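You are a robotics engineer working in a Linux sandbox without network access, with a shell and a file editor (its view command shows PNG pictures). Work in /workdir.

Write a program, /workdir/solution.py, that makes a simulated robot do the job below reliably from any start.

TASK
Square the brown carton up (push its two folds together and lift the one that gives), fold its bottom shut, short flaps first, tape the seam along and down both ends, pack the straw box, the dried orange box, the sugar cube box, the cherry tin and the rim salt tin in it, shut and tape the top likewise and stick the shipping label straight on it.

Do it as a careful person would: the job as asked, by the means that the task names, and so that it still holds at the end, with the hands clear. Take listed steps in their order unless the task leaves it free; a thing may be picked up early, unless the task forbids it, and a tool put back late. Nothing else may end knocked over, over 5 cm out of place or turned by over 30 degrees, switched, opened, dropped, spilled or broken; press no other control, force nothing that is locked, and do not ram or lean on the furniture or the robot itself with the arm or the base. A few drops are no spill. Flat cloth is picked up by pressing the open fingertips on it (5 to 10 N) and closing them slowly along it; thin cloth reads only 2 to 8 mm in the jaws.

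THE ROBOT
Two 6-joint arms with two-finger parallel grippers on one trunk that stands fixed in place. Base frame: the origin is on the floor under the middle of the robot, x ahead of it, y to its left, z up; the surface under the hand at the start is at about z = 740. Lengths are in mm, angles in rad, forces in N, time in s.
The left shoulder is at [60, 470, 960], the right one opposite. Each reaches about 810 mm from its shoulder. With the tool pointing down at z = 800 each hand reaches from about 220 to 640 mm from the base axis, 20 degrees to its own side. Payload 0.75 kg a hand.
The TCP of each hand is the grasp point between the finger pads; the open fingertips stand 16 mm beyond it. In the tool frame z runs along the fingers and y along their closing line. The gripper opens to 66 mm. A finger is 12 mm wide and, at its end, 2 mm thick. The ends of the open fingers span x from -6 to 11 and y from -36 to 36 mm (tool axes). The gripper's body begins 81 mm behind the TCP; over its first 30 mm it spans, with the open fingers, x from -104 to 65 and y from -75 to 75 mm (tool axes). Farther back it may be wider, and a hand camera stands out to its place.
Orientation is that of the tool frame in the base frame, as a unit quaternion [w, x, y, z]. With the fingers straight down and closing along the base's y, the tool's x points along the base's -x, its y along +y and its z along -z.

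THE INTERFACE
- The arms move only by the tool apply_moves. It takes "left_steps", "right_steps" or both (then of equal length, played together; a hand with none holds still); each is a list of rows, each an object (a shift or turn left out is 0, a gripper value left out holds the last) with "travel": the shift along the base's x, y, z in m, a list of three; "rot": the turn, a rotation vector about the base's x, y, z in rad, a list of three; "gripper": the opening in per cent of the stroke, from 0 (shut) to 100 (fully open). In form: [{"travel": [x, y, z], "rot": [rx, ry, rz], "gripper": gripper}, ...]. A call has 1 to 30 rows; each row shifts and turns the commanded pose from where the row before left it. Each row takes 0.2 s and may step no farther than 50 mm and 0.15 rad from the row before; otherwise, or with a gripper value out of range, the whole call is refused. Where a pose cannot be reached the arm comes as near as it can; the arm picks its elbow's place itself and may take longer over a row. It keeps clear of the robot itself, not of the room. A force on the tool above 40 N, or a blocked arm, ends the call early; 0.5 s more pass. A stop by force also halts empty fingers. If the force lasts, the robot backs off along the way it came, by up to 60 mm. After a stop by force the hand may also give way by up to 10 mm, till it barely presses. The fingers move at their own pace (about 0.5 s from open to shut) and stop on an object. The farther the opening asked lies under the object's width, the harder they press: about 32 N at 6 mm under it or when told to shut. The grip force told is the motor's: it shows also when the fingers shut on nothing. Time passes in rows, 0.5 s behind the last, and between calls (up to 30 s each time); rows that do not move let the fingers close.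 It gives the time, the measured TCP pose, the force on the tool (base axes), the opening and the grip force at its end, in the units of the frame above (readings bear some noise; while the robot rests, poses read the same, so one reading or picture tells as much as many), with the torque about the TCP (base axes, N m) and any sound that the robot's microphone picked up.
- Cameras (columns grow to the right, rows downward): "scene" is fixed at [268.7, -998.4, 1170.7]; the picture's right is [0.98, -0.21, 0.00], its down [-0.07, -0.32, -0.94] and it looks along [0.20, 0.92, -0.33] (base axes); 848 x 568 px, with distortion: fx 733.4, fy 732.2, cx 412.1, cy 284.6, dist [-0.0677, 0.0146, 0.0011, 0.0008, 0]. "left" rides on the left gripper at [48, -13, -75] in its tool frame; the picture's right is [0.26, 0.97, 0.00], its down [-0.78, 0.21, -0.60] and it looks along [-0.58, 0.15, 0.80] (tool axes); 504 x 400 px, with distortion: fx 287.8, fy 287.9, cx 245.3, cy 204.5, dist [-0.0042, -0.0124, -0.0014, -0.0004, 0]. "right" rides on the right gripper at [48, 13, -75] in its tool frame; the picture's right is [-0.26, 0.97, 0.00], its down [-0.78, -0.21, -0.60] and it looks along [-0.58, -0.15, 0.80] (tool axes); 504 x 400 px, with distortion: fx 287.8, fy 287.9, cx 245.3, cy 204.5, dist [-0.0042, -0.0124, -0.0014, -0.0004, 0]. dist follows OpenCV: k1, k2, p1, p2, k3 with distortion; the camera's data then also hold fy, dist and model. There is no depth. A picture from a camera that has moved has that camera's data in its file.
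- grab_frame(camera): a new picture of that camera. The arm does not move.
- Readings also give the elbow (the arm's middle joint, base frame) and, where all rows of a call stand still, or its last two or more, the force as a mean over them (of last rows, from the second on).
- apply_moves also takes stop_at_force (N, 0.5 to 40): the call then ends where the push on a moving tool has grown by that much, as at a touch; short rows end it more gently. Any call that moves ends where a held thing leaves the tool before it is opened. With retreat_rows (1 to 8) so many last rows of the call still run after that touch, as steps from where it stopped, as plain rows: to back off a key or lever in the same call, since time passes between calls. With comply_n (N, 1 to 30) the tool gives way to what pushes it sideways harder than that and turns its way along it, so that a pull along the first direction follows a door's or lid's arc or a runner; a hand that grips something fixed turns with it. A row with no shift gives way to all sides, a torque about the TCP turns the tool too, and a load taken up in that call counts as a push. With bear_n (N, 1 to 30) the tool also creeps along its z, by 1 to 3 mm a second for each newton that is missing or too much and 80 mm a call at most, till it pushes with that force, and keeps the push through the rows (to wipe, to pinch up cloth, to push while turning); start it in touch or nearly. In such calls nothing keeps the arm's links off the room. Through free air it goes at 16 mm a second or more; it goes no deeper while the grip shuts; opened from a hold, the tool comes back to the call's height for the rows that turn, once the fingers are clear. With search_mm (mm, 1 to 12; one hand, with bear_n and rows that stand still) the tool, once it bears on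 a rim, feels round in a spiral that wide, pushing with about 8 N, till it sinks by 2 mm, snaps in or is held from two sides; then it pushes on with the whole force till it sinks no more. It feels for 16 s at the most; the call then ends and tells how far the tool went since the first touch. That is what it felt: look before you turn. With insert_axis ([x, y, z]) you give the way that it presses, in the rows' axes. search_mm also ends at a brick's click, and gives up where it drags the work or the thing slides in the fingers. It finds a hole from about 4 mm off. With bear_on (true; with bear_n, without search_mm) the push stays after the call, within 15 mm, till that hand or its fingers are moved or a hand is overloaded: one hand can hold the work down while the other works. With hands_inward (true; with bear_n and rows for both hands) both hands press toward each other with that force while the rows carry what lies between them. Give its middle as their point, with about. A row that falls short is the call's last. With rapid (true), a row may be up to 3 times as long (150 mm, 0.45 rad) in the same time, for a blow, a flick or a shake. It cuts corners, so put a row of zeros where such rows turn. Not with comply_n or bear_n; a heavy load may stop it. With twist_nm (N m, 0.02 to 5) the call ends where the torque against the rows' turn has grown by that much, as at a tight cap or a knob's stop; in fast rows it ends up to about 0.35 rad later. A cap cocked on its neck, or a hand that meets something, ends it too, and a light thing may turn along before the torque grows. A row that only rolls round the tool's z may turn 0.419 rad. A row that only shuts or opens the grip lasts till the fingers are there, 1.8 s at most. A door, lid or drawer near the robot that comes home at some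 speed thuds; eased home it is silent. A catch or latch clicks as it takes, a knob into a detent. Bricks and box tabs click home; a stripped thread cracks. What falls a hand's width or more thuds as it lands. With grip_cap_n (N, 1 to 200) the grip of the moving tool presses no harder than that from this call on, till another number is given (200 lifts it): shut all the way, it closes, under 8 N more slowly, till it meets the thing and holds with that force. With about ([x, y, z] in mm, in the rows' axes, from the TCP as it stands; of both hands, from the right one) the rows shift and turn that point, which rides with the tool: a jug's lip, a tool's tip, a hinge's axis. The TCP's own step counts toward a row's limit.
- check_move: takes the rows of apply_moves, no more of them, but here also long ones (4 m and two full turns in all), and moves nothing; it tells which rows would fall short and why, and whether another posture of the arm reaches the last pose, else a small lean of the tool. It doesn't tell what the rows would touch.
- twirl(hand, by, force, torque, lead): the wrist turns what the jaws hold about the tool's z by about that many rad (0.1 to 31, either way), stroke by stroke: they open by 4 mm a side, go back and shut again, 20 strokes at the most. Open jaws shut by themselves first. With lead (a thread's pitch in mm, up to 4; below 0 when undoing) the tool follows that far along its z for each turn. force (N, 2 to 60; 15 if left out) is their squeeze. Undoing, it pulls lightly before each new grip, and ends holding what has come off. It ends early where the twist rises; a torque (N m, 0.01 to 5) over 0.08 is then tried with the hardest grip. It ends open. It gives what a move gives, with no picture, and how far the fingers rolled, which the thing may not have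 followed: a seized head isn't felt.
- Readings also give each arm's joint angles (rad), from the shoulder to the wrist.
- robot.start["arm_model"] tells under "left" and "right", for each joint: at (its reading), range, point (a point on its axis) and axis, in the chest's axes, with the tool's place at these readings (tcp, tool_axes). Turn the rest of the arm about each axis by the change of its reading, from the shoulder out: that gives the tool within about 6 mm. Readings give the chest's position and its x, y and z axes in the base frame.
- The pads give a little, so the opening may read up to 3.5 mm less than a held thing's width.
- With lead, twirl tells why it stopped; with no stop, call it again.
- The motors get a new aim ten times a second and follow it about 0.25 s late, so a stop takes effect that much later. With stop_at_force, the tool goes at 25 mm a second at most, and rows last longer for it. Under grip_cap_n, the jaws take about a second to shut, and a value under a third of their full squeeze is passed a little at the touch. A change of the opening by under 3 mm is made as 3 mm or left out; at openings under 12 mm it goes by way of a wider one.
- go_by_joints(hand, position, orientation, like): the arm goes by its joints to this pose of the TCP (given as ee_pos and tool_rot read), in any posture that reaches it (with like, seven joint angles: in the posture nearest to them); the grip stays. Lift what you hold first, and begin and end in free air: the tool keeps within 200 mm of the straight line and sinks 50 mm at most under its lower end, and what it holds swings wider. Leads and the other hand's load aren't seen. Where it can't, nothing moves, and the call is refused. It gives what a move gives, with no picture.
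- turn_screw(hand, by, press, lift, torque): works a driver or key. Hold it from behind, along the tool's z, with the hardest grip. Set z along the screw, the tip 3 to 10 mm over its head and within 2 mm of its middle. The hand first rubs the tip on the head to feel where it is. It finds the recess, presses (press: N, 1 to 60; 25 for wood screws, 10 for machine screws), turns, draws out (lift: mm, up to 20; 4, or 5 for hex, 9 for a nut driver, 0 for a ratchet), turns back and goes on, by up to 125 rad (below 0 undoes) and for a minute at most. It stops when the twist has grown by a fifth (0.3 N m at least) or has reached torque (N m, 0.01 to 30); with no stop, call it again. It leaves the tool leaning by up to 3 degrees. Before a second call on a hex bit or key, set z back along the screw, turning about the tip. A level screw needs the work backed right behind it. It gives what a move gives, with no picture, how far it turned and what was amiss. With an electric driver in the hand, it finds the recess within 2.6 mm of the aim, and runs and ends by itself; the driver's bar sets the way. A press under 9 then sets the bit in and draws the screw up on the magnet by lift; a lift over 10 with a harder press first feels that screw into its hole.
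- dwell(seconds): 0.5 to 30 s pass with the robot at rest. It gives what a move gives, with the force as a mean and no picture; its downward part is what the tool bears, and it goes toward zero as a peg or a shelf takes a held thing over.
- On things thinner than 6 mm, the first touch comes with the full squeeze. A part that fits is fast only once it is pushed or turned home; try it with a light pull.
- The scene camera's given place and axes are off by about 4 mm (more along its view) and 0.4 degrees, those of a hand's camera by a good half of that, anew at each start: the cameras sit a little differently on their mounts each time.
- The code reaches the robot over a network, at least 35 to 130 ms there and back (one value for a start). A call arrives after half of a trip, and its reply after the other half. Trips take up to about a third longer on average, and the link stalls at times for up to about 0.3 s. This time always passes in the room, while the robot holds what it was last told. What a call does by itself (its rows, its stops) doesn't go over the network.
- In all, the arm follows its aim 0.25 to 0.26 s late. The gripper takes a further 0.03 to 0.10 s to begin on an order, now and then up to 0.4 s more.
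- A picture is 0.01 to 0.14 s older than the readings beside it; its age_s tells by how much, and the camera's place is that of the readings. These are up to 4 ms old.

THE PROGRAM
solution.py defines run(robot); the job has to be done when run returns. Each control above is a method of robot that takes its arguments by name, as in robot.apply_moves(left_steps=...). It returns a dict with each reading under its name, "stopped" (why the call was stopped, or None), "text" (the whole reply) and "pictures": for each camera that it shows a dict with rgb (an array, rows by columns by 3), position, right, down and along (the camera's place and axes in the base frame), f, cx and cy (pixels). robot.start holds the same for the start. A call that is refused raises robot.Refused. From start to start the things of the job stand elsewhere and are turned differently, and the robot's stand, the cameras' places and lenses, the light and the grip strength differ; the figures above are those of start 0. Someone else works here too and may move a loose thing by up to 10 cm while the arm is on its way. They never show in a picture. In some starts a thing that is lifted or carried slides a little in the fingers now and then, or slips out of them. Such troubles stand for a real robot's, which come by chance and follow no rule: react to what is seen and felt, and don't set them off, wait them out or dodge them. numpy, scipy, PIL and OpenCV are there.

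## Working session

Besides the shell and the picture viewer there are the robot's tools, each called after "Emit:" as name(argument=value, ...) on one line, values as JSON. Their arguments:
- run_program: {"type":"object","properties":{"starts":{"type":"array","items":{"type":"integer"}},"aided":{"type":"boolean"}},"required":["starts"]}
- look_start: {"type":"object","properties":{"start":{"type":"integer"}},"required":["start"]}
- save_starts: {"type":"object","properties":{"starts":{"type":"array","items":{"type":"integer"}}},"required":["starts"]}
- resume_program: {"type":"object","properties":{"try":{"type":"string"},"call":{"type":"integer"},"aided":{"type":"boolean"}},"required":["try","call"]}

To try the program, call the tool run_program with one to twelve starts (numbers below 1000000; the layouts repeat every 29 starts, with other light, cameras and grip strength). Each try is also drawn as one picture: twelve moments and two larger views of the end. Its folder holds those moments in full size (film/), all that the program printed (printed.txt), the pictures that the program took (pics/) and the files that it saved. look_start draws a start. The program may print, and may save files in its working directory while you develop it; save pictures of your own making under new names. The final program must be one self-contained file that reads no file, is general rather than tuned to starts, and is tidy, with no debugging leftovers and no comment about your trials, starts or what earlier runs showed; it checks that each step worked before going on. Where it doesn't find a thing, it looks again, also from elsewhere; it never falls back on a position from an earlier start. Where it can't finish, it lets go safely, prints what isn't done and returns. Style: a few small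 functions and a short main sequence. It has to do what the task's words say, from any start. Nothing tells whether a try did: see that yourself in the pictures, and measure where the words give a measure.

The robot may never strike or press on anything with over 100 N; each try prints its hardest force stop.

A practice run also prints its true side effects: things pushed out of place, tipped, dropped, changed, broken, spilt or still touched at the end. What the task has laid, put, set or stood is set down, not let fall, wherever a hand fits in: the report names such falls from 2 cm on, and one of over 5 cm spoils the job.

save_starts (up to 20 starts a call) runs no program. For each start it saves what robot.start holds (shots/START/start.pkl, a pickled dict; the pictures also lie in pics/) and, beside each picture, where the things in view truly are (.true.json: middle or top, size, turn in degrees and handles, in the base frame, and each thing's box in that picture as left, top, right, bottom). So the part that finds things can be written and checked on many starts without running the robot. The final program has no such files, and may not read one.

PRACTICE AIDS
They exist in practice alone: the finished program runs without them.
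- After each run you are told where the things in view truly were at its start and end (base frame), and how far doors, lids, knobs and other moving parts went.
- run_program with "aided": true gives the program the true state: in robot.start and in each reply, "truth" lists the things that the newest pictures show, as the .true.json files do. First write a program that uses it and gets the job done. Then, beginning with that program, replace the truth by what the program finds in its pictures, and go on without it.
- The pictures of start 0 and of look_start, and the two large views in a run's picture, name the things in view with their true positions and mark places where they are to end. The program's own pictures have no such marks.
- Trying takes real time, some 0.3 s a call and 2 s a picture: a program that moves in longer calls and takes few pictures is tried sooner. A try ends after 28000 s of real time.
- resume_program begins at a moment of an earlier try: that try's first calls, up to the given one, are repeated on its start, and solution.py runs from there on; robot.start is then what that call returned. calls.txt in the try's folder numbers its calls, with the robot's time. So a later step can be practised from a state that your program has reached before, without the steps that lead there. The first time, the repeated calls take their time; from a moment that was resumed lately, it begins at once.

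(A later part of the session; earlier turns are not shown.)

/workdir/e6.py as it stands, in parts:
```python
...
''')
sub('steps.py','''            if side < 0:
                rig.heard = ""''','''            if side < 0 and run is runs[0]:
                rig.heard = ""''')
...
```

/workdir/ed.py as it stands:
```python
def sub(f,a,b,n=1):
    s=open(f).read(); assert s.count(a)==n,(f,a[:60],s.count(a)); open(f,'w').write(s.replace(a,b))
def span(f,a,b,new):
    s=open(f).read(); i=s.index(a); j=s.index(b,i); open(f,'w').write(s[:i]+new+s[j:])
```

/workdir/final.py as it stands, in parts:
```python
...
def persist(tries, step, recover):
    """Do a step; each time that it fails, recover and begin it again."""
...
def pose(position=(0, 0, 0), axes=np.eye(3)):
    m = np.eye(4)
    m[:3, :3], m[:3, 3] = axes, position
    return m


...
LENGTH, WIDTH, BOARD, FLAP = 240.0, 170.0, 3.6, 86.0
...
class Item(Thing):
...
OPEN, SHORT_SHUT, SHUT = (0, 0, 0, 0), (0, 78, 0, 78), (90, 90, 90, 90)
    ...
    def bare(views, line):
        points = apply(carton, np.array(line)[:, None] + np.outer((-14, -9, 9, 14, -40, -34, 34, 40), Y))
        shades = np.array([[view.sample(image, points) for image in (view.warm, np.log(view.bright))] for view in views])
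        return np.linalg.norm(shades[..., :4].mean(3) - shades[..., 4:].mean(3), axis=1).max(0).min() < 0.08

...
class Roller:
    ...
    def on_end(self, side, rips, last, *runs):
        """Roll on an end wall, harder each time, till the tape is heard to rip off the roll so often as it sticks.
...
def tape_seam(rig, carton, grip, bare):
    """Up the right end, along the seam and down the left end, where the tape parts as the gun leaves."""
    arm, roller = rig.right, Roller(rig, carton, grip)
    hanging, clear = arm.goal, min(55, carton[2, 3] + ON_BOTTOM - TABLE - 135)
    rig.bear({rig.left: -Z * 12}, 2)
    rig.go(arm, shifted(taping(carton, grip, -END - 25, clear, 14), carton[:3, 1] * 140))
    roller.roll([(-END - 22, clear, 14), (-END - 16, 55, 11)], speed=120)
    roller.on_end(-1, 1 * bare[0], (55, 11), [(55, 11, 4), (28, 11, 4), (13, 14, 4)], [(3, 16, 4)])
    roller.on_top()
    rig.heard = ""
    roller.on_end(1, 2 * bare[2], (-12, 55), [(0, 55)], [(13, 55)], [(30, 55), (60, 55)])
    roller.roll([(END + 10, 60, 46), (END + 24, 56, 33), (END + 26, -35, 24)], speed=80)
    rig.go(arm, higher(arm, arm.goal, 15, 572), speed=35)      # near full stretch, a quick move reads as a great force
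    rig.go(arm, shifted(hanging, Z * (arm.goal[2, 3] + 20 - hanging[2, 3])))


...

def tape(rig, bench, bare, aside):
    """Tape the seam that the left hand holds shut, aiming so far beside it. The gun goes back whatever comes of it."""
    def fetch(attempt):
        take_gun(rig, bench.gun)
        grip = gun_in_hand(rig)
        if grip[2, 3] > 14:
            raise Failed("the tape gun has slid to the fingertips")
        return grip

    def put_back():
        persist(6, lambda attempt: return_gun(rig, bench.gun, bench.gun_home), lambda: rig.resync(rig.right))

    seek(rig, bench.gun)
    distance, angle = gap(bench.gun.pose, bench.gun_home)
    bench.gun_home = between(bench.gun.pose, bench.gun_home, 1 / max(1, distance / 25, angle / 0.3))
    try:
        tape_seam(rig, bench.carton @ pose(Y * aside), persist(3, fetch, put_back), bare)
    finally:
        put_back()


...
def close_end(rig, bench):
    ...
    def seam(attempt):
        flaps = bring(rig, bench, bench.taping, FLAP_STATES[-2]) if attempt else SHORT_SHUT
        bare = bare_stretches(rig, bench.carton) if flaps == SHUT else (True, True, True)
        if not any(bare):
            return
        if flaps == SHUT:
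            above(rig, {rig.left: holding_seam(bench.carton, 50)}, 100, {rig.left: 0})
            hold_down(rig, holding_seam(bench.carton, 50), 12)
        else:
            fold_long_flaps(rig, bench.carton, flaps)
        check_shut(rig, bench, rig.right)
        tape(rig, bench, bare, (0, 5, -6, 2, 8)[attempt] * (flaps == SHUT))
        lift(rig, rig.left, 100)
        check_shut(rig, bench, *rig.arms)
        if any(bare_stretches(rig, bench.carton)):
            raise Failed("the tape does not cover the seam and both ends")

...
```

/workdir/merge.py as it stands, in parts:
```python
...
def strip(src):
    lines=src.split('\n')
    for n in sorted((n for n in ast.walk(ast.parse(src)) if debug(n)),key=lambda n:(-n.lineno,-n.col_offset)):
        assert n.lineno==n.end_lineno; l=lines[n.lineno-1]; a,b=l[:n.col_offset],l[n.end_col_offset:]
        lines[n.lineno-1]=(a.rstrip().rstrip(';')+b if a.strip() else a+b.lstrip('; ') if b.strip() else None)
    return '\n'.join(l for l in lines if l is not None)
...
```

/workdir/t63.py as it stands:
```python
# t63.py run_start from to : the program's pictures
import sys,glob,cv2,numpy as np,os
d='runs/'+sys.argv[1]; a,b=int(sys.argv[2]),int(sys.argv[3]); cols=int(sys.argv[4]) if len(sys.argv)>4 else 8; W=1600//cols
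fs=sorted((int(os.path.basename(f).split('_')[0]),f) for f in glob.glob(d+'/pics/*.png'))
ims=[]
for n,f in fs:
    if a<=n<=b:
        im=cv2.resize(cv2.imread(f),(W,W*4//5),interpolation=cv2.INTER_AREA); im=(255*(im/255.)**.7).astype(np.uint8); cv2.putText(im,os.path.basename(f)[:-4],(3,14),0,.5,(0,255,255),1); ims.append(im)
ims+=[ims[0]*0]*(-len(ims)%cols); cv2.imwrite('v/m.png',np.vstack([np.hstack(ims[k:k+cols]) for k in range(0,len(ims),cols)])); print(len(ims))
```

View /workdir/v/m240.png

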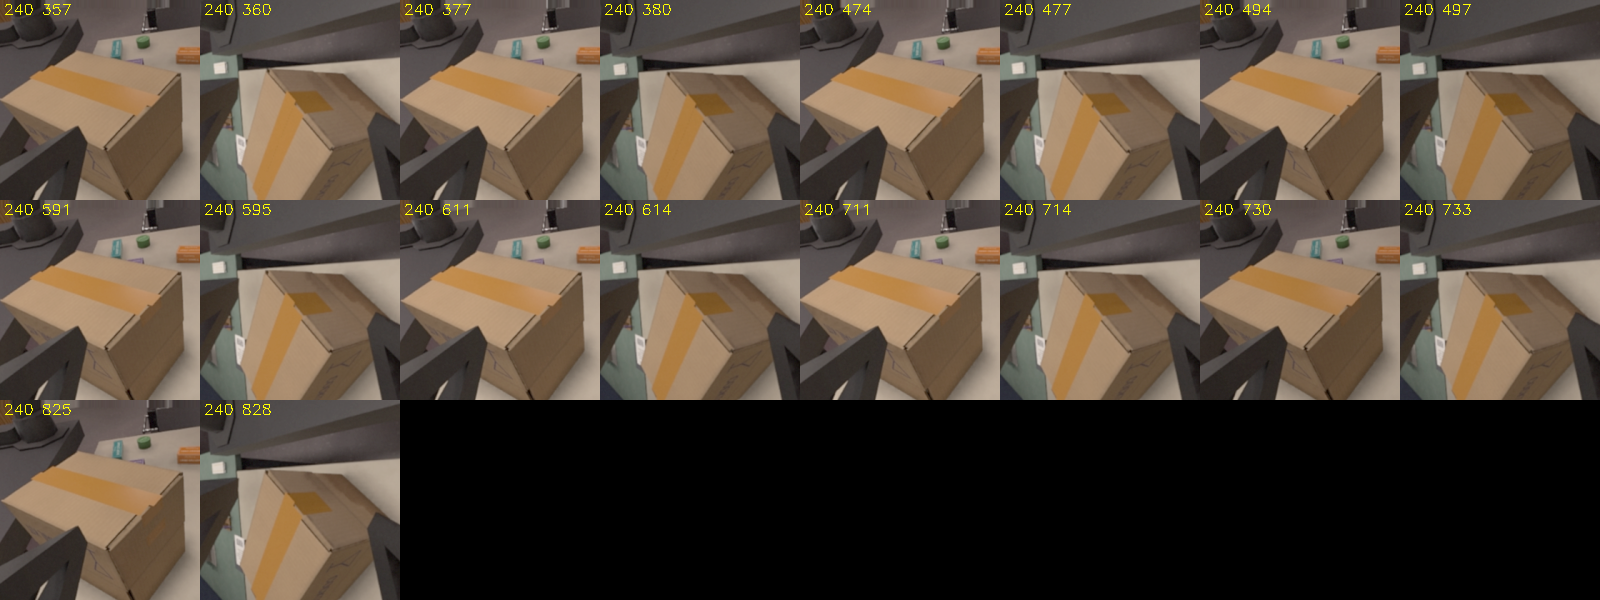

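```bash
cd /workdir && sed -n '/^ROLLER\|^END\|^def gun_grip/,/^def tape_seam/p' steps.py | head -220; cat > t68.py <<'E'
import sys,cv2,numpy as np
d='runs/'+sys.argv[1]+'/pics/'; ims=[]
for n in sys.argv[2:]:
    f=d+n+'_right.png'
    im=cv2.resize(cv2.getRectSubPix(cv2.imread(f),(130,130),(235,170)),(300,300),interpolation=cv2.INTER_CUBIC)
    lab=cv2.cvtColor(cv2.GaussianBlur((255*(im/255.)**.55).astype(np.uint8),(0,0),2),cv2.COLOR_BGR2LAB).astype(np.float32)
    mid=np.median(lab[130:220,130:220].reshape(-1,3),0); lab[...,1:]=(lab[...,1:]-mid[1:])*5+128+8
    im=cv2.cvtColor(np.clip(lab,0,255).astype(np.uint8),cv2.COLOR_LAB2BGR); cv2.putText(im,n,(3,16),0,.6,(0,255,255),2); ims.append(im)
cv2.imwrite('v/m.png',np.hstack(ims))
E
python3 t68.py 119_start240 357 474 591 711 825
```

```text
ROLLER, NOSE, HANDLE = vec(142, -50, 0), vec(153, -50, -27), vec(-44, -17, -12)      # x to its nose, z up as it lies
HANG, GUN_WEIGHT = 40, 4


def gun_grip(pitch):
    """The hand on the gun's handle, leaning towards the handle's end."""
    return pose(HANDLE, turn(Y, -pitch) @ turn(X, 180)) @ pose(-Z * 10)


def tipping(arm, gun):
    """The gun is too heavy to be held level. So the hand lets it swivel on its nose, then draws it back and steeper."""
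    def way(askew, draw):
        lying = gun @ pose(HANDLE + Z * 29, turn(Z, askew)) @ pose(-HANDLE)
        swivelling = [lying @ pose(NOSE, turn(Y, a)) @ pose(-NOSE) @ gun_grip(12 + a) for a in np.linspace(0, HANG - 12, 5)]
        steeper = [lying @ pose(NOSE - X * draw * a, turn(Y, HANG - 12 + a)) @ pose(-NOSE) @ gun_grip(HANG)
                   for a in (9, 18, 26)]
        return [shifted(swivelling[0], Z * 45), *swivelling, *steeper, higher(arm, steeper[-1], 60)]

    return easiest(arm, [way(askew, draw) for draw in (2.5, 4, 5.5) for askew in (0, 4, -4, 8, -8, 12, -12, 15, -15)], 0.12)


def turning_round(arm, tool):
    """The poses that take the gun, as it was picked up, high over the table and round until it hangs."""
    start, end = bearing(tool[:3, 1]) + 90, 57 + 180 * np.sign(arm.solve(tool)[5])
    turns = [turn(Z, start + (end - start) * t) @ turn(Y, 52 + 38 * t) for t in np.linspace(0.2, 1, 9)]
    return [higher(arm, tool, 45)] + [pose((400, -420, 1080), axes @ gun_grip(HANG)[:3, :3]) for axes in turns]


def take_gun(rig, gun):
    """Lift the gun off the table, and turn it till it hangs from the hand."""
    arm = rig.right
    way = tipping(arm, gun.pose)
    above(rig, {arm: way[0]}, 100, {arm: 46})
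    rig.go(arm, way[0])
    rig.settle(arm)
    rig.go(arm, way[1], speed=50)
    rig.settle(arm)
    rig.grip(arm, 0, grip_cap_n=13); rig.gun('gripped')
    if not has_gun(rig):
        raise Failed("the fingers missed the tape gun's handle")
    rig.go(arm, *way[2:6], speed=60, loads={arm: Z * GUN_WEIGHT / 2})
    rig.grip(arm, 0, grip_cap_n=200); rig.gun('tight')
    rig.go(arm, *way[6:], speed=80, loads={arm: Z * GUN_WEIGHT}); rig.gun('lifted')
    rig.go(arm, *turning_round(arm, way[-1])); rig.gun('hanging')


def has_gun(rig):
    return 15 < rig.width(rig.right) < 32


def put_gun_back(rig, place):
    """Take the gun high up from wherever the hand has it, and lay it down there."""
    arm = rig.right
    way = tipping(arm, place)
    high = turning_round(arm, way[-1])
    over_flaps = 140 * (arm.goal[1, 3] > -300)
    raised = higher(arm, arm.goal, max(0, high[-1][2, 3] + over_flaps - arm.goal[2, 3]), 580)
    rig.go(arm, raised, speed=70, loads={arm: Z * GUN_WEIGHT})
    rig.swing({arm: arm.solve(shifted(high[-1], Z * over_flaps), arm.q)}, speed=120)
    rig.go(arm, *high[::-1], way[-1]); rig.gun('back')
    rig.go(arm, *(shifted(tool, Z * 18) for tool in way[8:5:-1]), way[5], speed=80); rig.gun('nose down')
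    rig.grip(arm, 0, grip_cap_n=13)
    rig.go(arm, *way[4:1:-1], shifted(way[1], Z * 2), speed=50, loads={arm: 0 * Z}); rig.gun('lying')
    rig.grip(arm, 46, grip_cap_n=200)
    rig.go(arm, way[0], higher(arm, way[0], 100)); rig.gun('let go')


END = LENGTH / 2 + BOARD + 12      # the roller's middle when it is on an end wall


def taping(carton, grip, along, down, lean, across=0):
    """The hand that has the roller so far along the seam and down from the top, and the handle leaning ahead."""
    axes = turn(Y, lean) @ np.column_stack([-Z, -X, Y])
    return carton @ pose((along, across, ON_BOTTOM - down), axes) @ pose(-ROLLER) @ grip


class Roller:
    """The gun in the right hand, at work on the carton. The stages of its way are as taping() takes them."""

    def __init__(self, rig, carton, grip):
        self.rig, self.carton, self.grip = rig, carton, grip

    def roll(self, stages, push=0 * Z, speed=50):
        rig, arm = self.rig, self.rig.right
        way = [higher(arm, taping(self.carton, self.grip, *stage), 0, 599) for stage in stages]
        lever = apply(way[-1] @ inverse(self.grip), ROLLER) - way[-1][:3, 3]
        rig.go(arm, *way, speed=speed, loads={arm: np.r_[push + Z * GUN_WEIGHT, np.cross(lever, push)]}); rig.tp(self.carton, stages[-1])

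    def allow_for_slip(self):
        with suppress(Failed):
            self.grip = gun_in_hand(self.rig); print('again', self.rig.dbg)

    def on_end(self, side, rips, last, *runs):
        """Roll on an end wall, harder each time, till the tape is heard to rip off the roll so often as it sticks.

        The roller would catch on the carton's edge, so it begins each run from outside."""
        rig, arm, inward = self.rig, self.rig.right, self.carton[:3, 0] * -side
        for force, run in product((6.5, 9, 12), runs):
            self.roll([(side * (END + 12), *last)] * 2)
            if side < 0 and force > 7 and run is runs[0]:
                self.allow_for_slip()
            self.roll([(side * (END + 12), *run[0])], speed=80)
            rig.settle(arm, tolerance=2)
            self.roll([(side * END, *run[0])] * 5, inward * force)
            given = np.clip(inward @ (arm.tool - arm.goal)[:3, 3] - 4, 0, 10)      # by the gun, in a weak grip
            if side < 0 and run is runs[0]:
                rig.heard = ""      # the first press may only have met the other seam's tape
            self.roll([(side * (END - given), *stage) for stage in run], inward * force)
            last = run[-1]
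            if run is runs[-1] and rig.heard.count("rip") >= rips:
                return

    def on_top(self):
        """From the right end's edge to the left one's. The left hand steps aside for the gun."""
        self.roll([(-END, -12, 22), (-END + 12, -18, 23), (-108, -15, 24)])
        self.allow_for_slip()
        self.roll([(-108, -15, 24)])
        self.roll([(-108, -12, 24)] * 3, -Z * 7)
        self.roll([(-60, -12, 26)], -Z * 7)
        hold_down(self.rig, shifted(holding_seam(self.carton, 20), self.carton[:3, 1] * -70), 12)
        self.roll([(0, -12, 32), (123, -12, 53)], -Z * 7, 60)
        self.roll([(END - 6, -19, 54), (END + 12, -12, 55)])


def tape_seam(rig, carton, grip, bare):
```

View /workdir/v/m.png

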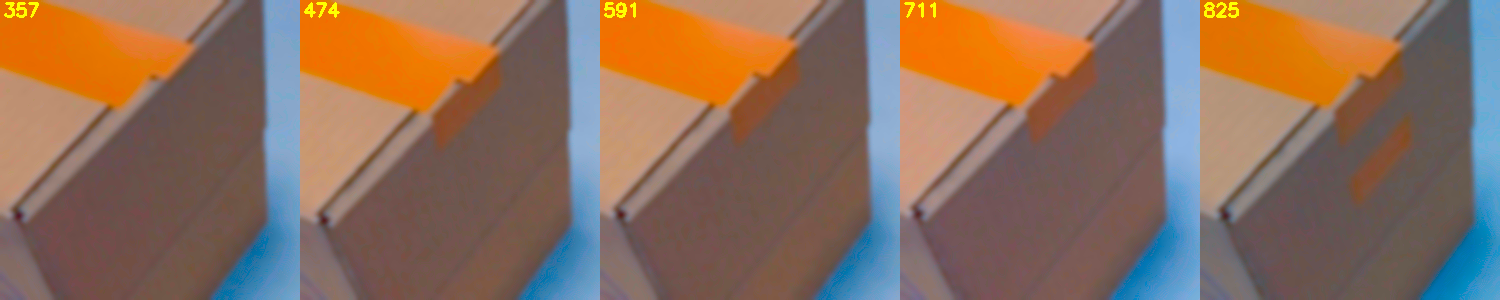

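```bash
cd /workdir; cat whole.py; sed -n '/^def gun_in_hand/,/^def /p' see.py; ls runs/119_start240/film
```

```text
import sys; sys.path.insert(0,'/workdir')
from gun import *
import job
job.Rig=DevRig
run=logged(job.run)
def gun_in_hand(rig):
    """The pose of the hand on the gun, from the amber roll and from the red handle beyond the fingers, which mirror it."""
    view = rig.look(rig.right)
    red, amber = ramp(-view.green, 0.12, 0.3), ramp(view.warm + view.green, 0.55, 0.9)
    beyond = np.arange(len(red))[:, None] < 0.35 * len(red)

    def grip(x):
        return pose(x[:3], turn(Z, x[3]) @ turn(Y, -x[4]) @ turn(X, 180))

    x, matched = fit([(view, (red * beyond, (1 - red) * beyond), slice(1)), (view, (amber, 1 - amber), slice(1, 2))],
                     lambda x: apply(view.tool @ inverse(grip(x)), GUN_PARTS),
                     vec(-53, -16, -3, 0, 46), vec(8, 1, 4, 1, 10), (30, 15, 8, 4, 4))
    rig.dbg = x, matched
    if matched < 0.25 or not 25 < x[4] < 62:
        raise Failed("the tape gun does not sit well in the hand")
    return grip(x)


def label_at(rig, expected, pivot, droop):
00_0s.png
01_41s.png
02_92s.png
03_132s.png
04_212s.png
05_303s.png
06_463s.png
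07_646s.png
08_799s.png
09_939s.png
10_1164s.png
11_1329s.png
```

```bash
cd /workdir && python3 - <<'E'
import cv2,numpy as np,glob,os
ims=[]
for d,ns in (('119_start240',(273,290,408,423,757)),):
    for n in ns:
        im=cv2.imread(f'runs/{d}/pics/{n}_right.png'); im=(255*(cv2.resize(im,(320,254))/255.)**.7).astype(np.uint8); cv2.putText(im,str(n),(3,16),0,.6,(0,255,255),2); ims.append(im)
cv2.imwrite('v/m.png',np.hstack(ims))
E
sed -n 238,275p runs/119_start240/calls.txt | tr '\n' ';'; ls -t runs/*/log.txt | head -5; cat fe.py | head -40
```

```text
238 434.4 s apply_moves;239 435.2 s apply_moves;240 437.1 s apply_moves;241 438.9 s apply_moves;242 440.1 s apply_moves;243 440.9 s apply_moves;244 441.8 s apply_moves;245 442.6 s apply_moves;246 444.5 s apply_moves;247 445.3 s apply_moves;248 447.5 s apply_moves;249 447.6 s grab_frame;250 448.6 s apply_moves;251 449.9 s apply_moves;252 451.7 s apply_moves;253 452.7 s apply_moves;254 453.7 s apply_moves;255 455.2 s apply_moves;256 456.4 s apply_moves;257 457.8 s apply_moves;258 463.1 s apply_moves;259 464.7 s apply_moves;260 465.7 s apply_moves;261 466.5 s apply_moves;262 467.4 s apply_moves;263 468.3 s apply_moves;264 470.1 s apply_moves;265 470.9 s apply_moves;266 472.2 s apply_moves;267 473.1 s apply_moves;268 474.9 s apply_moves;269 475.7 s apply_moves;270 477.0 s apply_moves;271 478.0 s apply_moves;272 478.8 s apply_moves;273 480.6 s apply_moves;274 482.0 s apply_moves;275 483.2 s apply_moves;runs/114_start211/log.txt
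runs/113_start211/log.txt
runs/112_start203/log.txt
runs/112_start211/log.txt
runs/112_start200/log.txt
# fe.py run : the carton in the last film frame of each try, enlarged
import cv2,glob,sys,numpy as np
ims=[]
for d in sorted(glob.glob(f'runs/{sys.argv[1]}_start*')):
    f=sorted(glob.glob(d+'/film/*.png'))[int(sys.argv[2]) if len(sys.argv)>2 else -1]; im=cv2.imread(f); h,w=im.shape[:2]
    b=cv2.GaussianBlur(im.astype(np.float32),(0,0),1)+4; m=((np.log(b[...,2]/b[...,0])>.75)&(np.abs(np.log(b[...,1]/np.sqrt(b[...,0]*b[...,2]))-.05)<.15)&(b[...,2]>60)).astype(np.float32)
    y,x=np.unravel_index(cv2.GaussianBlur(m,(0,0),22).argmax(),m.shape); r=int(w*.115)
    c=cv2.resize(cv2.getRectSubPix(im,(2*r,2*r),(float(x),float(y))),(360,360),interpolation=cv2.INTER_CUBIC); c=(255*(c/255.)**.6).astype(np.uint8)
    cv2.putText(c,d.split('start')[1],(5,25),0,.8,(255,255,255),2); ims.append(c)
ims+=[ims[0]*0]*(-len(ims)%4); cv2.imwrite('v/m.png',np.vstack([np.hstack(ims[k:k+4]) for k in range(0,len(ims),4)])); print(h,w)
```

View /workdir/v/m.png

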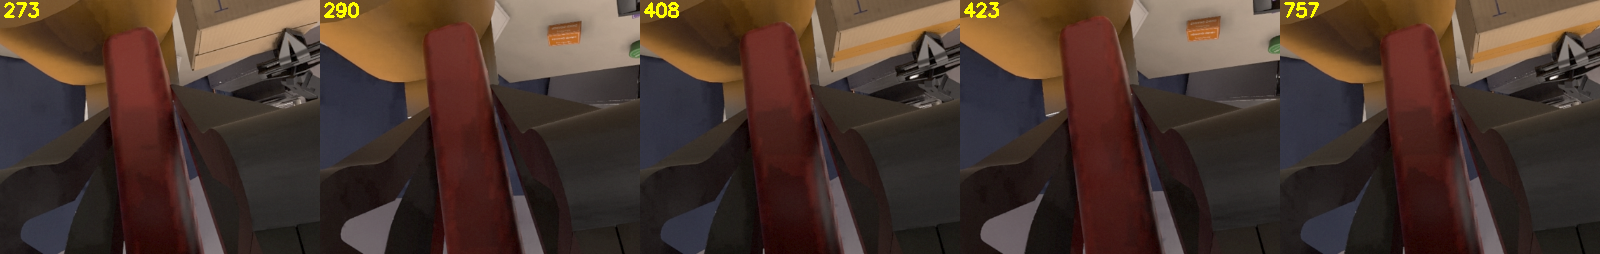

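```bash
cd /workdir && sed -n '/^class DevRig/,/^def logged/p' gun.py dev.py 2>/dev/null | grep -n -A14 "def tp" | head -30; grep -n -A45 "in hand" runs/114_start211/log.txt | cut -c1-170 | head -70
```

```text
11:in hand (array([-51.75, -14.74,  -5.82,  -0.13,  48.7 ]), np.float64(0.580952380952381))
12-== mark gun22 at call 664
13-#667 to [-152   55   11] beta 50 roller -153 48 across -9 psi 11 F -0 1 e [0. 1. 6.] #667  front [362.0, -146.0, 792.0] 148.0 90 in [408.0, -73.0, 748.0] 148.0 kT=89 f
14-#668 to [-148   55   11] beta 50 roller -147 49 across -9 psi 10 F -3 -4 e [-0.  0.  4.] #668  =
15-#669 to [-148   55   11    4] beta 50 roller -149 54 across -5 psi 11 F -6 -3 e [ 1. -2. -0.] #669  =
16-#673 to [-136   55   11    4] beta 51 roller -136 58 across -5 psi 12 F -11 -4 e [ 5. -2. -3.] #673  =
17-  #674 >> ['heard: rip, snap, rip']
18-#674 to [-134   13   14    4] beta 50 roller -138 17 across -4 psi 16 F -5 -10 e [ 6. -3. -5.] #674  =
19-#675 to [-148   13   14    4] beta 50 roller -151 10 across -2 psi 14 F 6 -8 e [1. 1. 3.] #675  =
20-#676 to [-148    3   16    4] beta 50 roller -147 -0 across -5 psi 16 F -4 -4 e [ 2. -1.  4.] #676  =
21-#679 to [-136    3   16    4] beta 50 roller -138 9 across -2 psi 17 F -9 -2 e [ 3. -0. -6.] #679  =
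22-#680 to [-136    3   16    4] beta 50 roller -137 9 across -0 psi 17 F -8 -3 e [ 3. -0. -6.] #680  =
23-#681 to [-108  -15   24] beta 51 roller -108 -13 across -8 psi 23 F -3 -2 e [ 0. -2. -1.] #681  =
24-again (array([-54.97, -15.45,  -4.62,  -0.82,  49.51]), np.float64(0.5327102803738317))
25-#683 to [-108  -15   24] beta 50 roller -106 -14 across -1 psi 24 F -1 -11 e [ 2. -1. -3.] #683  =
26-  #684 >> ['heard: rip']
27-#684 to [-108  -12   24] beta 50 roller -101 -10 across -0 psi 23 F -1 5 e [ 3. -0. -3.] #684  front [362.0, -146.0, 792.0] 148.0 90 in [408.0, -73.0, 748.0] 148.0 kT=
28-  #685 >> ['heard: rip']
29-#685 to [-60 -12  26] beta 50 roller -55 -10 across 1 psi 25 F -1 2 e [ 1.  0. -3.] #685  =
30-  #691 >> ['heard: rip, rip, rip, rip']
31-#691 to [123 -12  53] beta 50 roller 128 -6 across 4 psi 52 F -8 -4 e [ 2.  1. -7.] #691  =
32-#692 to [148 -12  55] beta 50 roller 153 -16 across 2 psi 54 F -11 -5 e [1. 1. 4.] #692  =
33-#693 to [148 -12  55] beta 50 roller 154 -16 across 3 psi 53 F -10 -5 e [2. 2. 4.] #693  =
34-#694 to [148   0  55] beta 50 roller 156 -3 across 2 psi 53 F 3 -1 e [3. 1. 5.] #694  =
35-  #696 >> ['heard: rip']
36-#696 to [136   0  55] beta 50 roller 136 9 across 0 psi 51 F 14 -4 e [-5. -2. -1.] #696  =
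37-#697 to [135   0  55] beta 50 roller 134 8 across 2 psi 52 F 15 -4 e [-4. -1. -1.] #697  =
38-#698 to [148   0  55] beta 50 roller 155 10 across 1 psi 50 F -12 -5 e [ 1. -0.  1.] #698  =
39-#699 to [148  13  55] beta 50 roller 157 22 across 1 psi 50 F 2 -1 e [1. 0. 2.] #699  =
40-  #701 >> ['heard: rip']
41-#701 to [136  13  55] beta 49 roller 137 25 across 2 psi 50 F 15 -5 e [-5. -1. -1.] #701  =
42-#702 to [134  13  55] beta 50 roller 137 25 across 1 psi 50 F 16 -5 e [-4. -1. -1.] #702  =
43-#703 to [148  13  55] beta 50 roller 154 22 across 1 psi 50 F -11 -4 e [-1. -0.  2.] #703  =
44-#704 to [148  30  55] beta 50 roller 157 39 across 1 psi 49 F 2 -0 e [-1.  0.  4.] #704  =
45-#707 to [136  30  55] beta 50 roller 136 43 across 3 psi 51 F 9 -8 e [-5. -2. -3.] #707  =
46-  #708 >> ['heard: rip, snap, rip']
47-#708 to [134  60  55] beta 50 roller 136 69 across 0 psi 50 F 7 1 e [-6. -2.  2.] #708  =
48-  #709 >> ['heard: snap']
49-#709 to [162 -35  24] beta 50 roller 177 -27 across 3 psi 18 F 0 -11 e [ 0.  1. -2.] #709  =
50-rips True
51-#715 back gun [480.0, -309.0, 930.0] 3.0 64 778.0 grip at [-61.6 -17.3  -9.6] beta 49.4 w 21.8 F 24.7 e [-1.  1.  1.] [ 0.04  1.66 -2.89] 
52-#716 nose down gun [502.0, -303.0, 838.0] 5.0 30 736.0 grip at [-62.6 -17.7  -6.8] beta 42.2 w 21.8 F 24.5 e [3. 3. 6.] [-0.1   0.73 -2.78] 
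53-#718 lying gun [470.0, -308.0, 769.0] 6.0 0 740.0 grip at [-58.  -17.4   0.1] beta 11.8 w 21.8 F 12.2 e [0. 0. 0.] [-0.19  0.4  -2.66] 
54-#720 let go gun [470.0, -308.0, 769.0] 6.0 0 740.0 grip at [-58.3 -15.5 140.1] beta 11.6 w 45.9 F 0.0 e [-0.  2. -3.] [-0.1   0.85 -2.77] 
55-#722 tape g seen true [470.0, -308.0, 769.0] 6.0 tilt 0  est [ 470.6 -311.7    5.5] score 0.86 m 1.00
56-#727 located [407.2 -74.  792.8] 57.1 sq 87.4 [90 90 90 90] m 0.84 | #727  =
```

```bash
cd /workdir && cat > t69.py <<'E'
import glob,re
for f in sorted(glob.glob('runs/1[01]*/log.txt')):
    L=open(f).read().split('\n')
    for i,l in enumerate(L):
        if l.startswith('in hand'):
            out=[]
            for m in L[i+1:i+60]:
                if 'heard' in m: out.append('<'+m.split('heard: ')[1].strip("']").replace('rip','R').replace('snap','S').replace(', ','')+'>')
                g=re.match(r'#\d+ to \[\s*(-?\d+)\s+(-?\d+).*?roller (-?\d+) (-?\d+) across (-?\d+) psi (-?\d+) F (-?\d+)',m)
                if g:
                    a=int(g[1])
                    if a>-112: break
                    if a>-145: out.append(f'{g[1]},{g[2]}:{g[3]},{g[4]}')
                if m.startswith('in hand'): break
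            t=[m for m in L[i:i+140] if m.startswith('  tape')][:2]
            if out: print(f.split('/')[1][:3],f.split('/')[1][9:],' '.join(out)[:170],'|',t[1].split(']')[0][7:] if len(t)>1 else '')
E
python3 t69.py | tail -48
```

```text
104 89 <R> -136,55:-139,59 <SR> -136,9:-141,13 | 
104 90 -136,55:-141,58 <R> -136,9:-140,14 | 
104 90 -136,55:-140,60 <RSR> -136,9:-142,15 | 
104 91 -136,55:-141,56 <R> -136,9:-140,10 | 
104 91 -136,55:-140,57 <RSR> -136,9:-139,15 | 
104 93 -136,55:-139,59 -136,9:-140,13 -136,55:-137,67 <R> -136,9:-139,19 | 
104 95 -136,55:-136,56 <R> -136,9:-136,13 | 
104 95 -136,55:-136,56 <RSR> -136,9:-137,13 | 
104 97 -136,55:-155,63 <R> -136,9:-153,18 | 
104 97 <R> -136,55:-155,61 <SR> -136,9:-155,16 | 
104 99 -136,55:-140,54 <R> -136,9:-139,9 | 
107 102 -136,55:-140,61 -136,9:-140,15 | [0.16 0.17 0.16
108 106 -136,55:-143,56 <R> -136,9:-142,11 | [0.13 0.13 0.14
108 106 <R> -136,55:-142,57 <SR> -136,9:-142,12 | [0.19 0.15 0.1 
108 107 <R> -136,55:-133,54 -136,9:-133,9 | [-0.   -0.01 -0.01
108 107 -136,55:-133,59 -136,9:-132,16 -136,55:-133,59 <R> -136,9:-131,14 | [0.23 0.19 0.21
108 107 -136,55:-131,57 -136,9:-130,12 <R> -136,55:-132,58 <SR> -136,9:-133,14 | [0.19 0.15 0.15
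108 109 -136,55:-144,56 <R> -136,9:-144,11 | [0.18 0.17 0.16
108 109 -136,55:-144,58 <RSR> -136,9:-145,14 | [0.14 0.12 0.12
108 110 -136,55:-142,57 <R> -136,9:-143,13 | [0.17 0.12 0.13
108 110 <RSR> -136,55:-144,54 <SR> -136,9:-144,11 | [0.23 0.15 0.16
108 111 -136,55:-141,59 <R> -136,9:-140,14 | [0.15 0.1  0.12
108 111 <R> -136,55:-141,58 <SR> -136,9:-139,13 | [0.14 0.12 0.13
108 113 -136,55:-141,57 <R> -136,9:-140,11 | [0.25 0.21 0.21
108 113 <R> -136,55:-141,57 <SR> -136,9:-141,12 | [0.13 0.15 0.12
108 115 -136,55:-142,61 <R> -136,9:-142,15 | [0.27 0.27 0.22
108 115 <R> -136,55:-142,58 <SR> -136,9:-140,14 | [0.19 0.17 0.18
108 122 -136,55:-141,58 <R> -136,9:-140,14 | [0.14 0.11 0.11
108 122 <R> -136,55:-138,60 -136,9:-138,18 | [ 0. -0. -0.
108 122 <R> -136,55:-140,62 <SR> -136,9:-139,16 | [0.26 0.21 0.2 
108 125 -136,55:-143,58 <R> -136,9:-142,13 | [0.18 0.15 0.15
108 125 <R> -136,55:-144,58 <SR> -136,9:-144,14 | [0.14 0.1  0.07
108 128 -136,55:-139,61 <R> -136,9:-140,15 | [0.21 0.18 0.18
108 128 <R> -136,55:-139,60 <SR> -136,9:-137,15 | [0.19 0.17 0.16
108 129 -136,55:-142,54 <R> -136,9:-142,9 | [0.26 0.21 0.2 
108 129 <R> -136,55:-139,59 <SR> -136,9:-142,12 | [0.19 0.16 0.16
108 133 -136,55:-142,64 -136,9:-143,18 -136,55:-140,63 <R> -136,9:-140,15 | [0.17 0.15 0.13
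108 133 -136,55:-142,55 -136,9:-141,10 | [0.14 0.12 0.12
108 133 -136,55:-142,62 -136,9:-142,17 -136,55:-141,61 -136,9:-143,14 -136,55:-142,63 <R> -136,9:-141,18 | [0.13 0.11 0.1 
108 133 -136,55:-140,56 -136,9:-143,13 | [0.14 0.12 0.1 
108 133 -136,55:-143,55 -136,9:-142,12 | [0.14 0.1  0.08
112 200 -136,55:-140,55 <R> -136,13:-141,14 <R> -136,3:-137,-1 -135,3:-137,-2 | [0.25 0.18 0.16
112 200 -136,55:-140,56 <RSR> -136,13:-141,17 -136,3:-139,6 <R> -136,3:-141,6 | [0.14 0.15 0.1 
112 203 -136,55:-135,55 <R> -136,13:-134,16 <R> -136,3:-133,0 -136,3:-132,-1 | [0.26 0.23 0.17
112 203 -136,55:-137,56 <RSR> -136,13:-136,17 <R> -136,3:-136,5 -136,3:-135,5 | [0.16 0.14 0.12
112 211 -136,55:-138,59 <R> -136,13:-138,17 <R> -136,3:-138,5 -133,3:-139,5 | [0.25 0.15 0.13
112 211 -136,55:-137,54 -134,13:-138,17 -136,3:-132,-2 -134,3:-132,-2 -136,55:-136,60 | 
114 211 -136,55:-136,58 <RSR> -134,13:-138,17 -136,3:-138,9 -136,3:-137,9 | [0.16 0.15 0.11
```

```bash
cd /workdir && python3 - <<'E'
from ed import sub
sub('steps.py','''END = LENGTH / 2 + BOARD + 12      # the roller's middle when it is on an end wall
''','''END = LENGTH / 2 + BOARD + 12      # the roller's middle when it is on an end wall
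PRESSES = 6.5, 9, 12               # on such a wall, from the lightest that makes the tape stick
''')
sub('steps.py','''    def on_end(self, side, rips, last, *runs):
        """Roll on an end wall, harder each time, till the tape is heard to rip off the roll so often as it sticks.

        The roller would catch on the carton's edge, so it begins each run from outside."""''','''    def on_end(self, side, rips, forces, last, *runs):
        """Roll on an end wall, harder each time, till the tape is heard to rip off the roll so often as it sticks.

        The roller would catch on the carton's edge, so it begins each run from outside. Returns the force it took."""''')
sub('steps.py','''        for force, run in product((6.5, 9, 12), runs):''','''        for force, run in product(forces, runs):''')
sub('steps.py','''            if side < 0 and force > 7 and run is runs[0]:''','''            if side < 0 and force > forces[0]:''')
sub('steps.py','''            if side < 0 and run is runs[0]:
                rig.heard''','''            if side < 0:
                rig.heard''')
sub('steps.py','''            if run is runs[-1] and rig.heard.count("rip") >= rips:
                return
''','''            if run is runs[-1] and rig.heard.count("rip") >= rips:
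                break
        return force
''')
sub('steps.py','def tape_seam(rig, carton, grip, bare):','def tape_seam(rig, carton, grip, bare, forces):')
sub('steps.py','''    roller.on_end(-1, 1 * bare[0], (55, 11), [(55, 11, 4), (28, 11, 4), (13, 14, 4)], [(3, 16, 4)])
''','''    force = roller.on_end(-1, 1 * bare[0], forces, (55, 11), [(55, 11, 4), (28, 11, 4), (13, 14, 4)])
    roller.on_end(-1, 0, [force], (13, 14, 4), [(3, 16, 4)])
''')
sub('steps.py','roller.on_end(1, 2 * bare[2], (-12, 55),','roller.on_end(1, 2 * bare[2], PRESSES, (-12, 55),')
sub('job.py','''def tape(rig, bench, bare, aside):
    """Tape the seam that the left hand holds shut, aiming so far beside it. The gun goes back whatever comes of it."""''','''def tape(rig, bench, bare, passes):
    """Tape the seam that the left hand holds shut, a little aside and firmer after so many passes. The gun goes back."""''')
sub('job.py','''    try:
        tape_seam(rig, bench.carton @ pose(Y * aside), persist(3, fetch, put_back), bare)''','''    seam = bench.carton @ pose(Y * (0, 5, -6, 2, 8)[passes])
    try:
        tape_seam(rig, seam, persist(3, fetch, put_back), bare, PRESSES[bare[0] * passes // 2:])''')
sub('job.py','''tape(rig, bench, bare, (0, 5, -6, 2, 8)[attempt] * (flaps == SHUT))''','''tape(rig, bench, bare, attempt * (flaps == SHUT))''')
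E
python3 -c "
import numpy as np
P=6.5,9,12
for b in (np.True_,np.False_,True):
    print([P[b*p//2:] for p in range(5)])"
python3 merge.py && diff final_117.py final.py; OMP_NUM_THREADS=1 OPENBLAS_NUM_THREADS=1 python3 t15.py 0 8 9 12 | grep -v l-box | cut -c1-200; ls runs/119_start241/pics | grep png | awk -F_ '$1>380 && $1<580' | tr '\n' ' '; echo; ls runs/119_start242/pics | grep png | awk -F_ '$1>50 && $1<180' | sort -n | tr '\n' ' '
```

```text
[(6.5, 9, 12), (6.5, 9, 12), (9, 12), (9, 12), (12,)]
[(6.5, 9, 12), (6.5, 9, 12), (6.5, 9, 12), (6.5, 9, 12), (6.5, 9, 12)]
[(6.5, 9, 12), (6.5, 9, 12), (9, 12), (9, 12), (12,)]
2152 lines; longest 125 ; semicolons: []
1480a1481
> PRESSES = 6.5, 9, 12               # on such a wall, from the lightest that makes the tape stick
1505c1506
<     def on_end(self, side, rips, last, *runs):
---
>     def on_end(self, side, rips, forces, last, *runs):
1508c1509
<         The roller would catch on the carton's edge, so it begins each run from outside."""
---
>         The roller would catch on the carton's edge, so it begins each run from outside. Returns the force it took."""
1510c1511
<         for force, run in product((6.5, 9, 12), runs):
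---
>         for force, run in product(forces, runs):
1512c1513
<             if side < 0 and force > 7 and run is runs[0]:
---
>             if side < 0 and force > forces[0]:
1518c1519
<             if side < 0 and run is runs[0]:
---
>             if side < 0:
1523c1524,1525
<                 return
---
>                 break
>         return force
1537c1539
< def tape_seam(rig, carton, grip, bare):
---
> def tape_seam(rig, carton, grip, bare, forces):
1544c1546,1547
<     roller.on_end(-1, 1 * bare[0], (55, 11), [(55, 11, 4), (28, 11, 4), (13, 14, 4)], [(3, 16, 4)])
---
>     force = roller.on_end(-1, 1 * bare[0], forces, (55, 11), [(55, 11, 4), (28, 11, 4), (13, 14, 4)])
>     roller.on_end(-1, 0, [force], (13, 14, 4), [(3, 16, 4)])
1547c1550
<     roller.on_end(1, 2 * bare[2], (-12, 55), [(0, 55)], [(13, 55)], [(30, 55), (60, 55)])
---
>     roller.on_end(1, 2 * bare[2], PRESSES, (-12, 55), [(0, 55)], [(13, 55)], [(30, 55), (60, 55)])
2007,2008c2010,2011
< def tape(rig, bench, bare, aside):
<     """Tape the seam that the left hand holds shut, aiming so far beside it. The gun goes back whatever comes of it."""
---
> def tape(rig, bench, bare, passes):
>     """Tape the seam that the left hand holds shut, a little aside and firmer after so many passes. The gun goes back."""
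2021a2025
>     seam = bench.carton @ pose(Y * (0, 5, -6, 2, 8)[passes])
2023c2027
<         tape_seam(rig, bench.carton @ pose(Y * aside), persist(3, fetch, put_back), bare)
---
>         tape_seam(rig, seam, persist(3, fetch, put_back), bare, PRESSES[bare[0] * passes // 2:])
2052c2056
<         tape(rig, bench, bare, (0, 5, -6, 2, 8)[attempt] * (flaps == SHUT))
---
>         tape(rig, bench, bare, attempt * (flaps == SHUT))
   l-range/approach@che-left 0:6 
   l-range/pick_up@rim-gripped 0:6 
382_left.png 396_left.png 400_left.png 402_left.png 415_left.png 418_left.png 423_left.png 436_left.png 440_left.png 444_left.png 457_left.png 458_right.png 461_left.png 463_left.png 465_left.png 467_left.png 471_left.png 476_left.png 479_left.png 481_left.png 484_left.png 489_left.png 504_left.png 507_left.png 511_left.png 527_left.png 529_left.png 530_right.png 541_left.png 542_right.png 552_left.png 553_right.png 567_left.png 568_right.png 
052_right.png 054_right.png 057_right.png 061_left.png 065_left.png 067_right.png 069_left.png 072_left.png 074_left.png 076_left.png 079_left.png 081_right.png 083_right.png 088_left.png 093_left.png 097_left.png 099_left.png 103_left.png 105_left.png 109_left.png 111_left.png 114_left.png 120_left.png 124_left.png 126_left.png 129_left.png 148_left.png 151_left.png 153_left.png 157_left.png 159_left.png 162_left.png 165_left.png 172_left.png 175_left.png 179_left.png 
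```

```bash
cd /workdir && python3 t63.py 119_start242 68 175 10 && cp v/m.png v/m242.png && python3 t63.py 119_start241 395 560 10 && cp v/m.png v/m241.png
```

```text
30
40
```

View /workdir/v/m242.png

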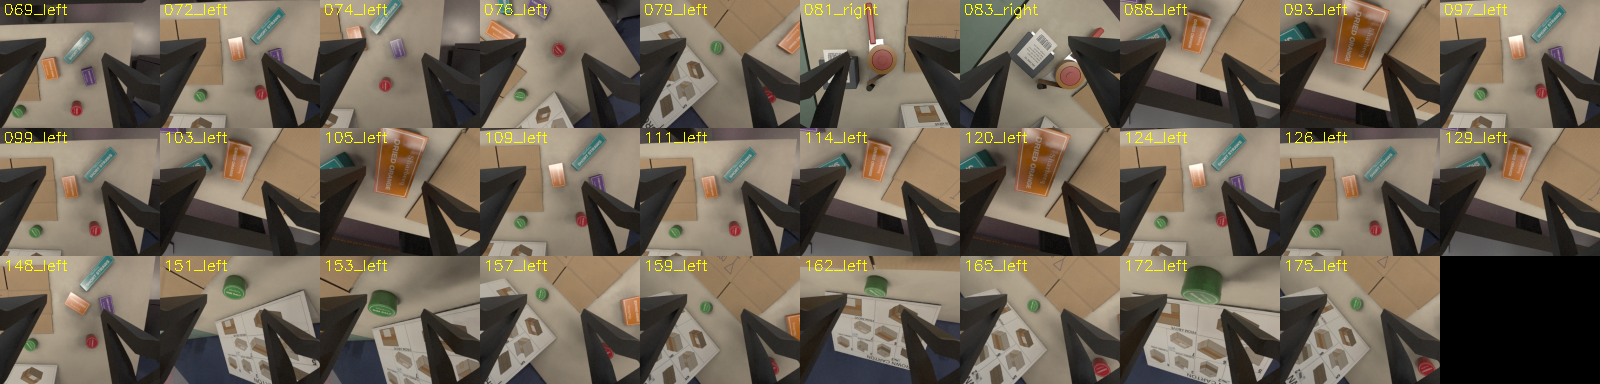

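View /workdir/v/m241.png

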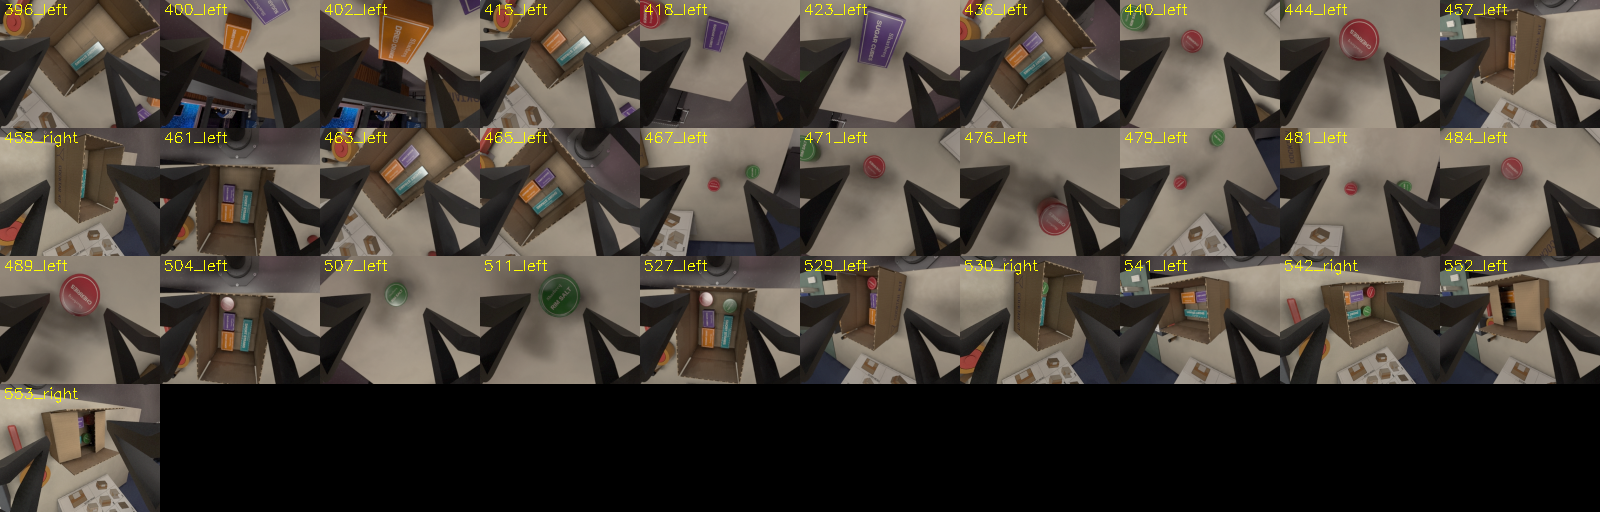

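```bash
cd /workdir && cp final.py solution.py && cp final.py final_120.py && for f in core see steps job; do cp $f.py ${f}_120.py; done; python3 -c "import solution" && echo ok
```

```text
ok
```

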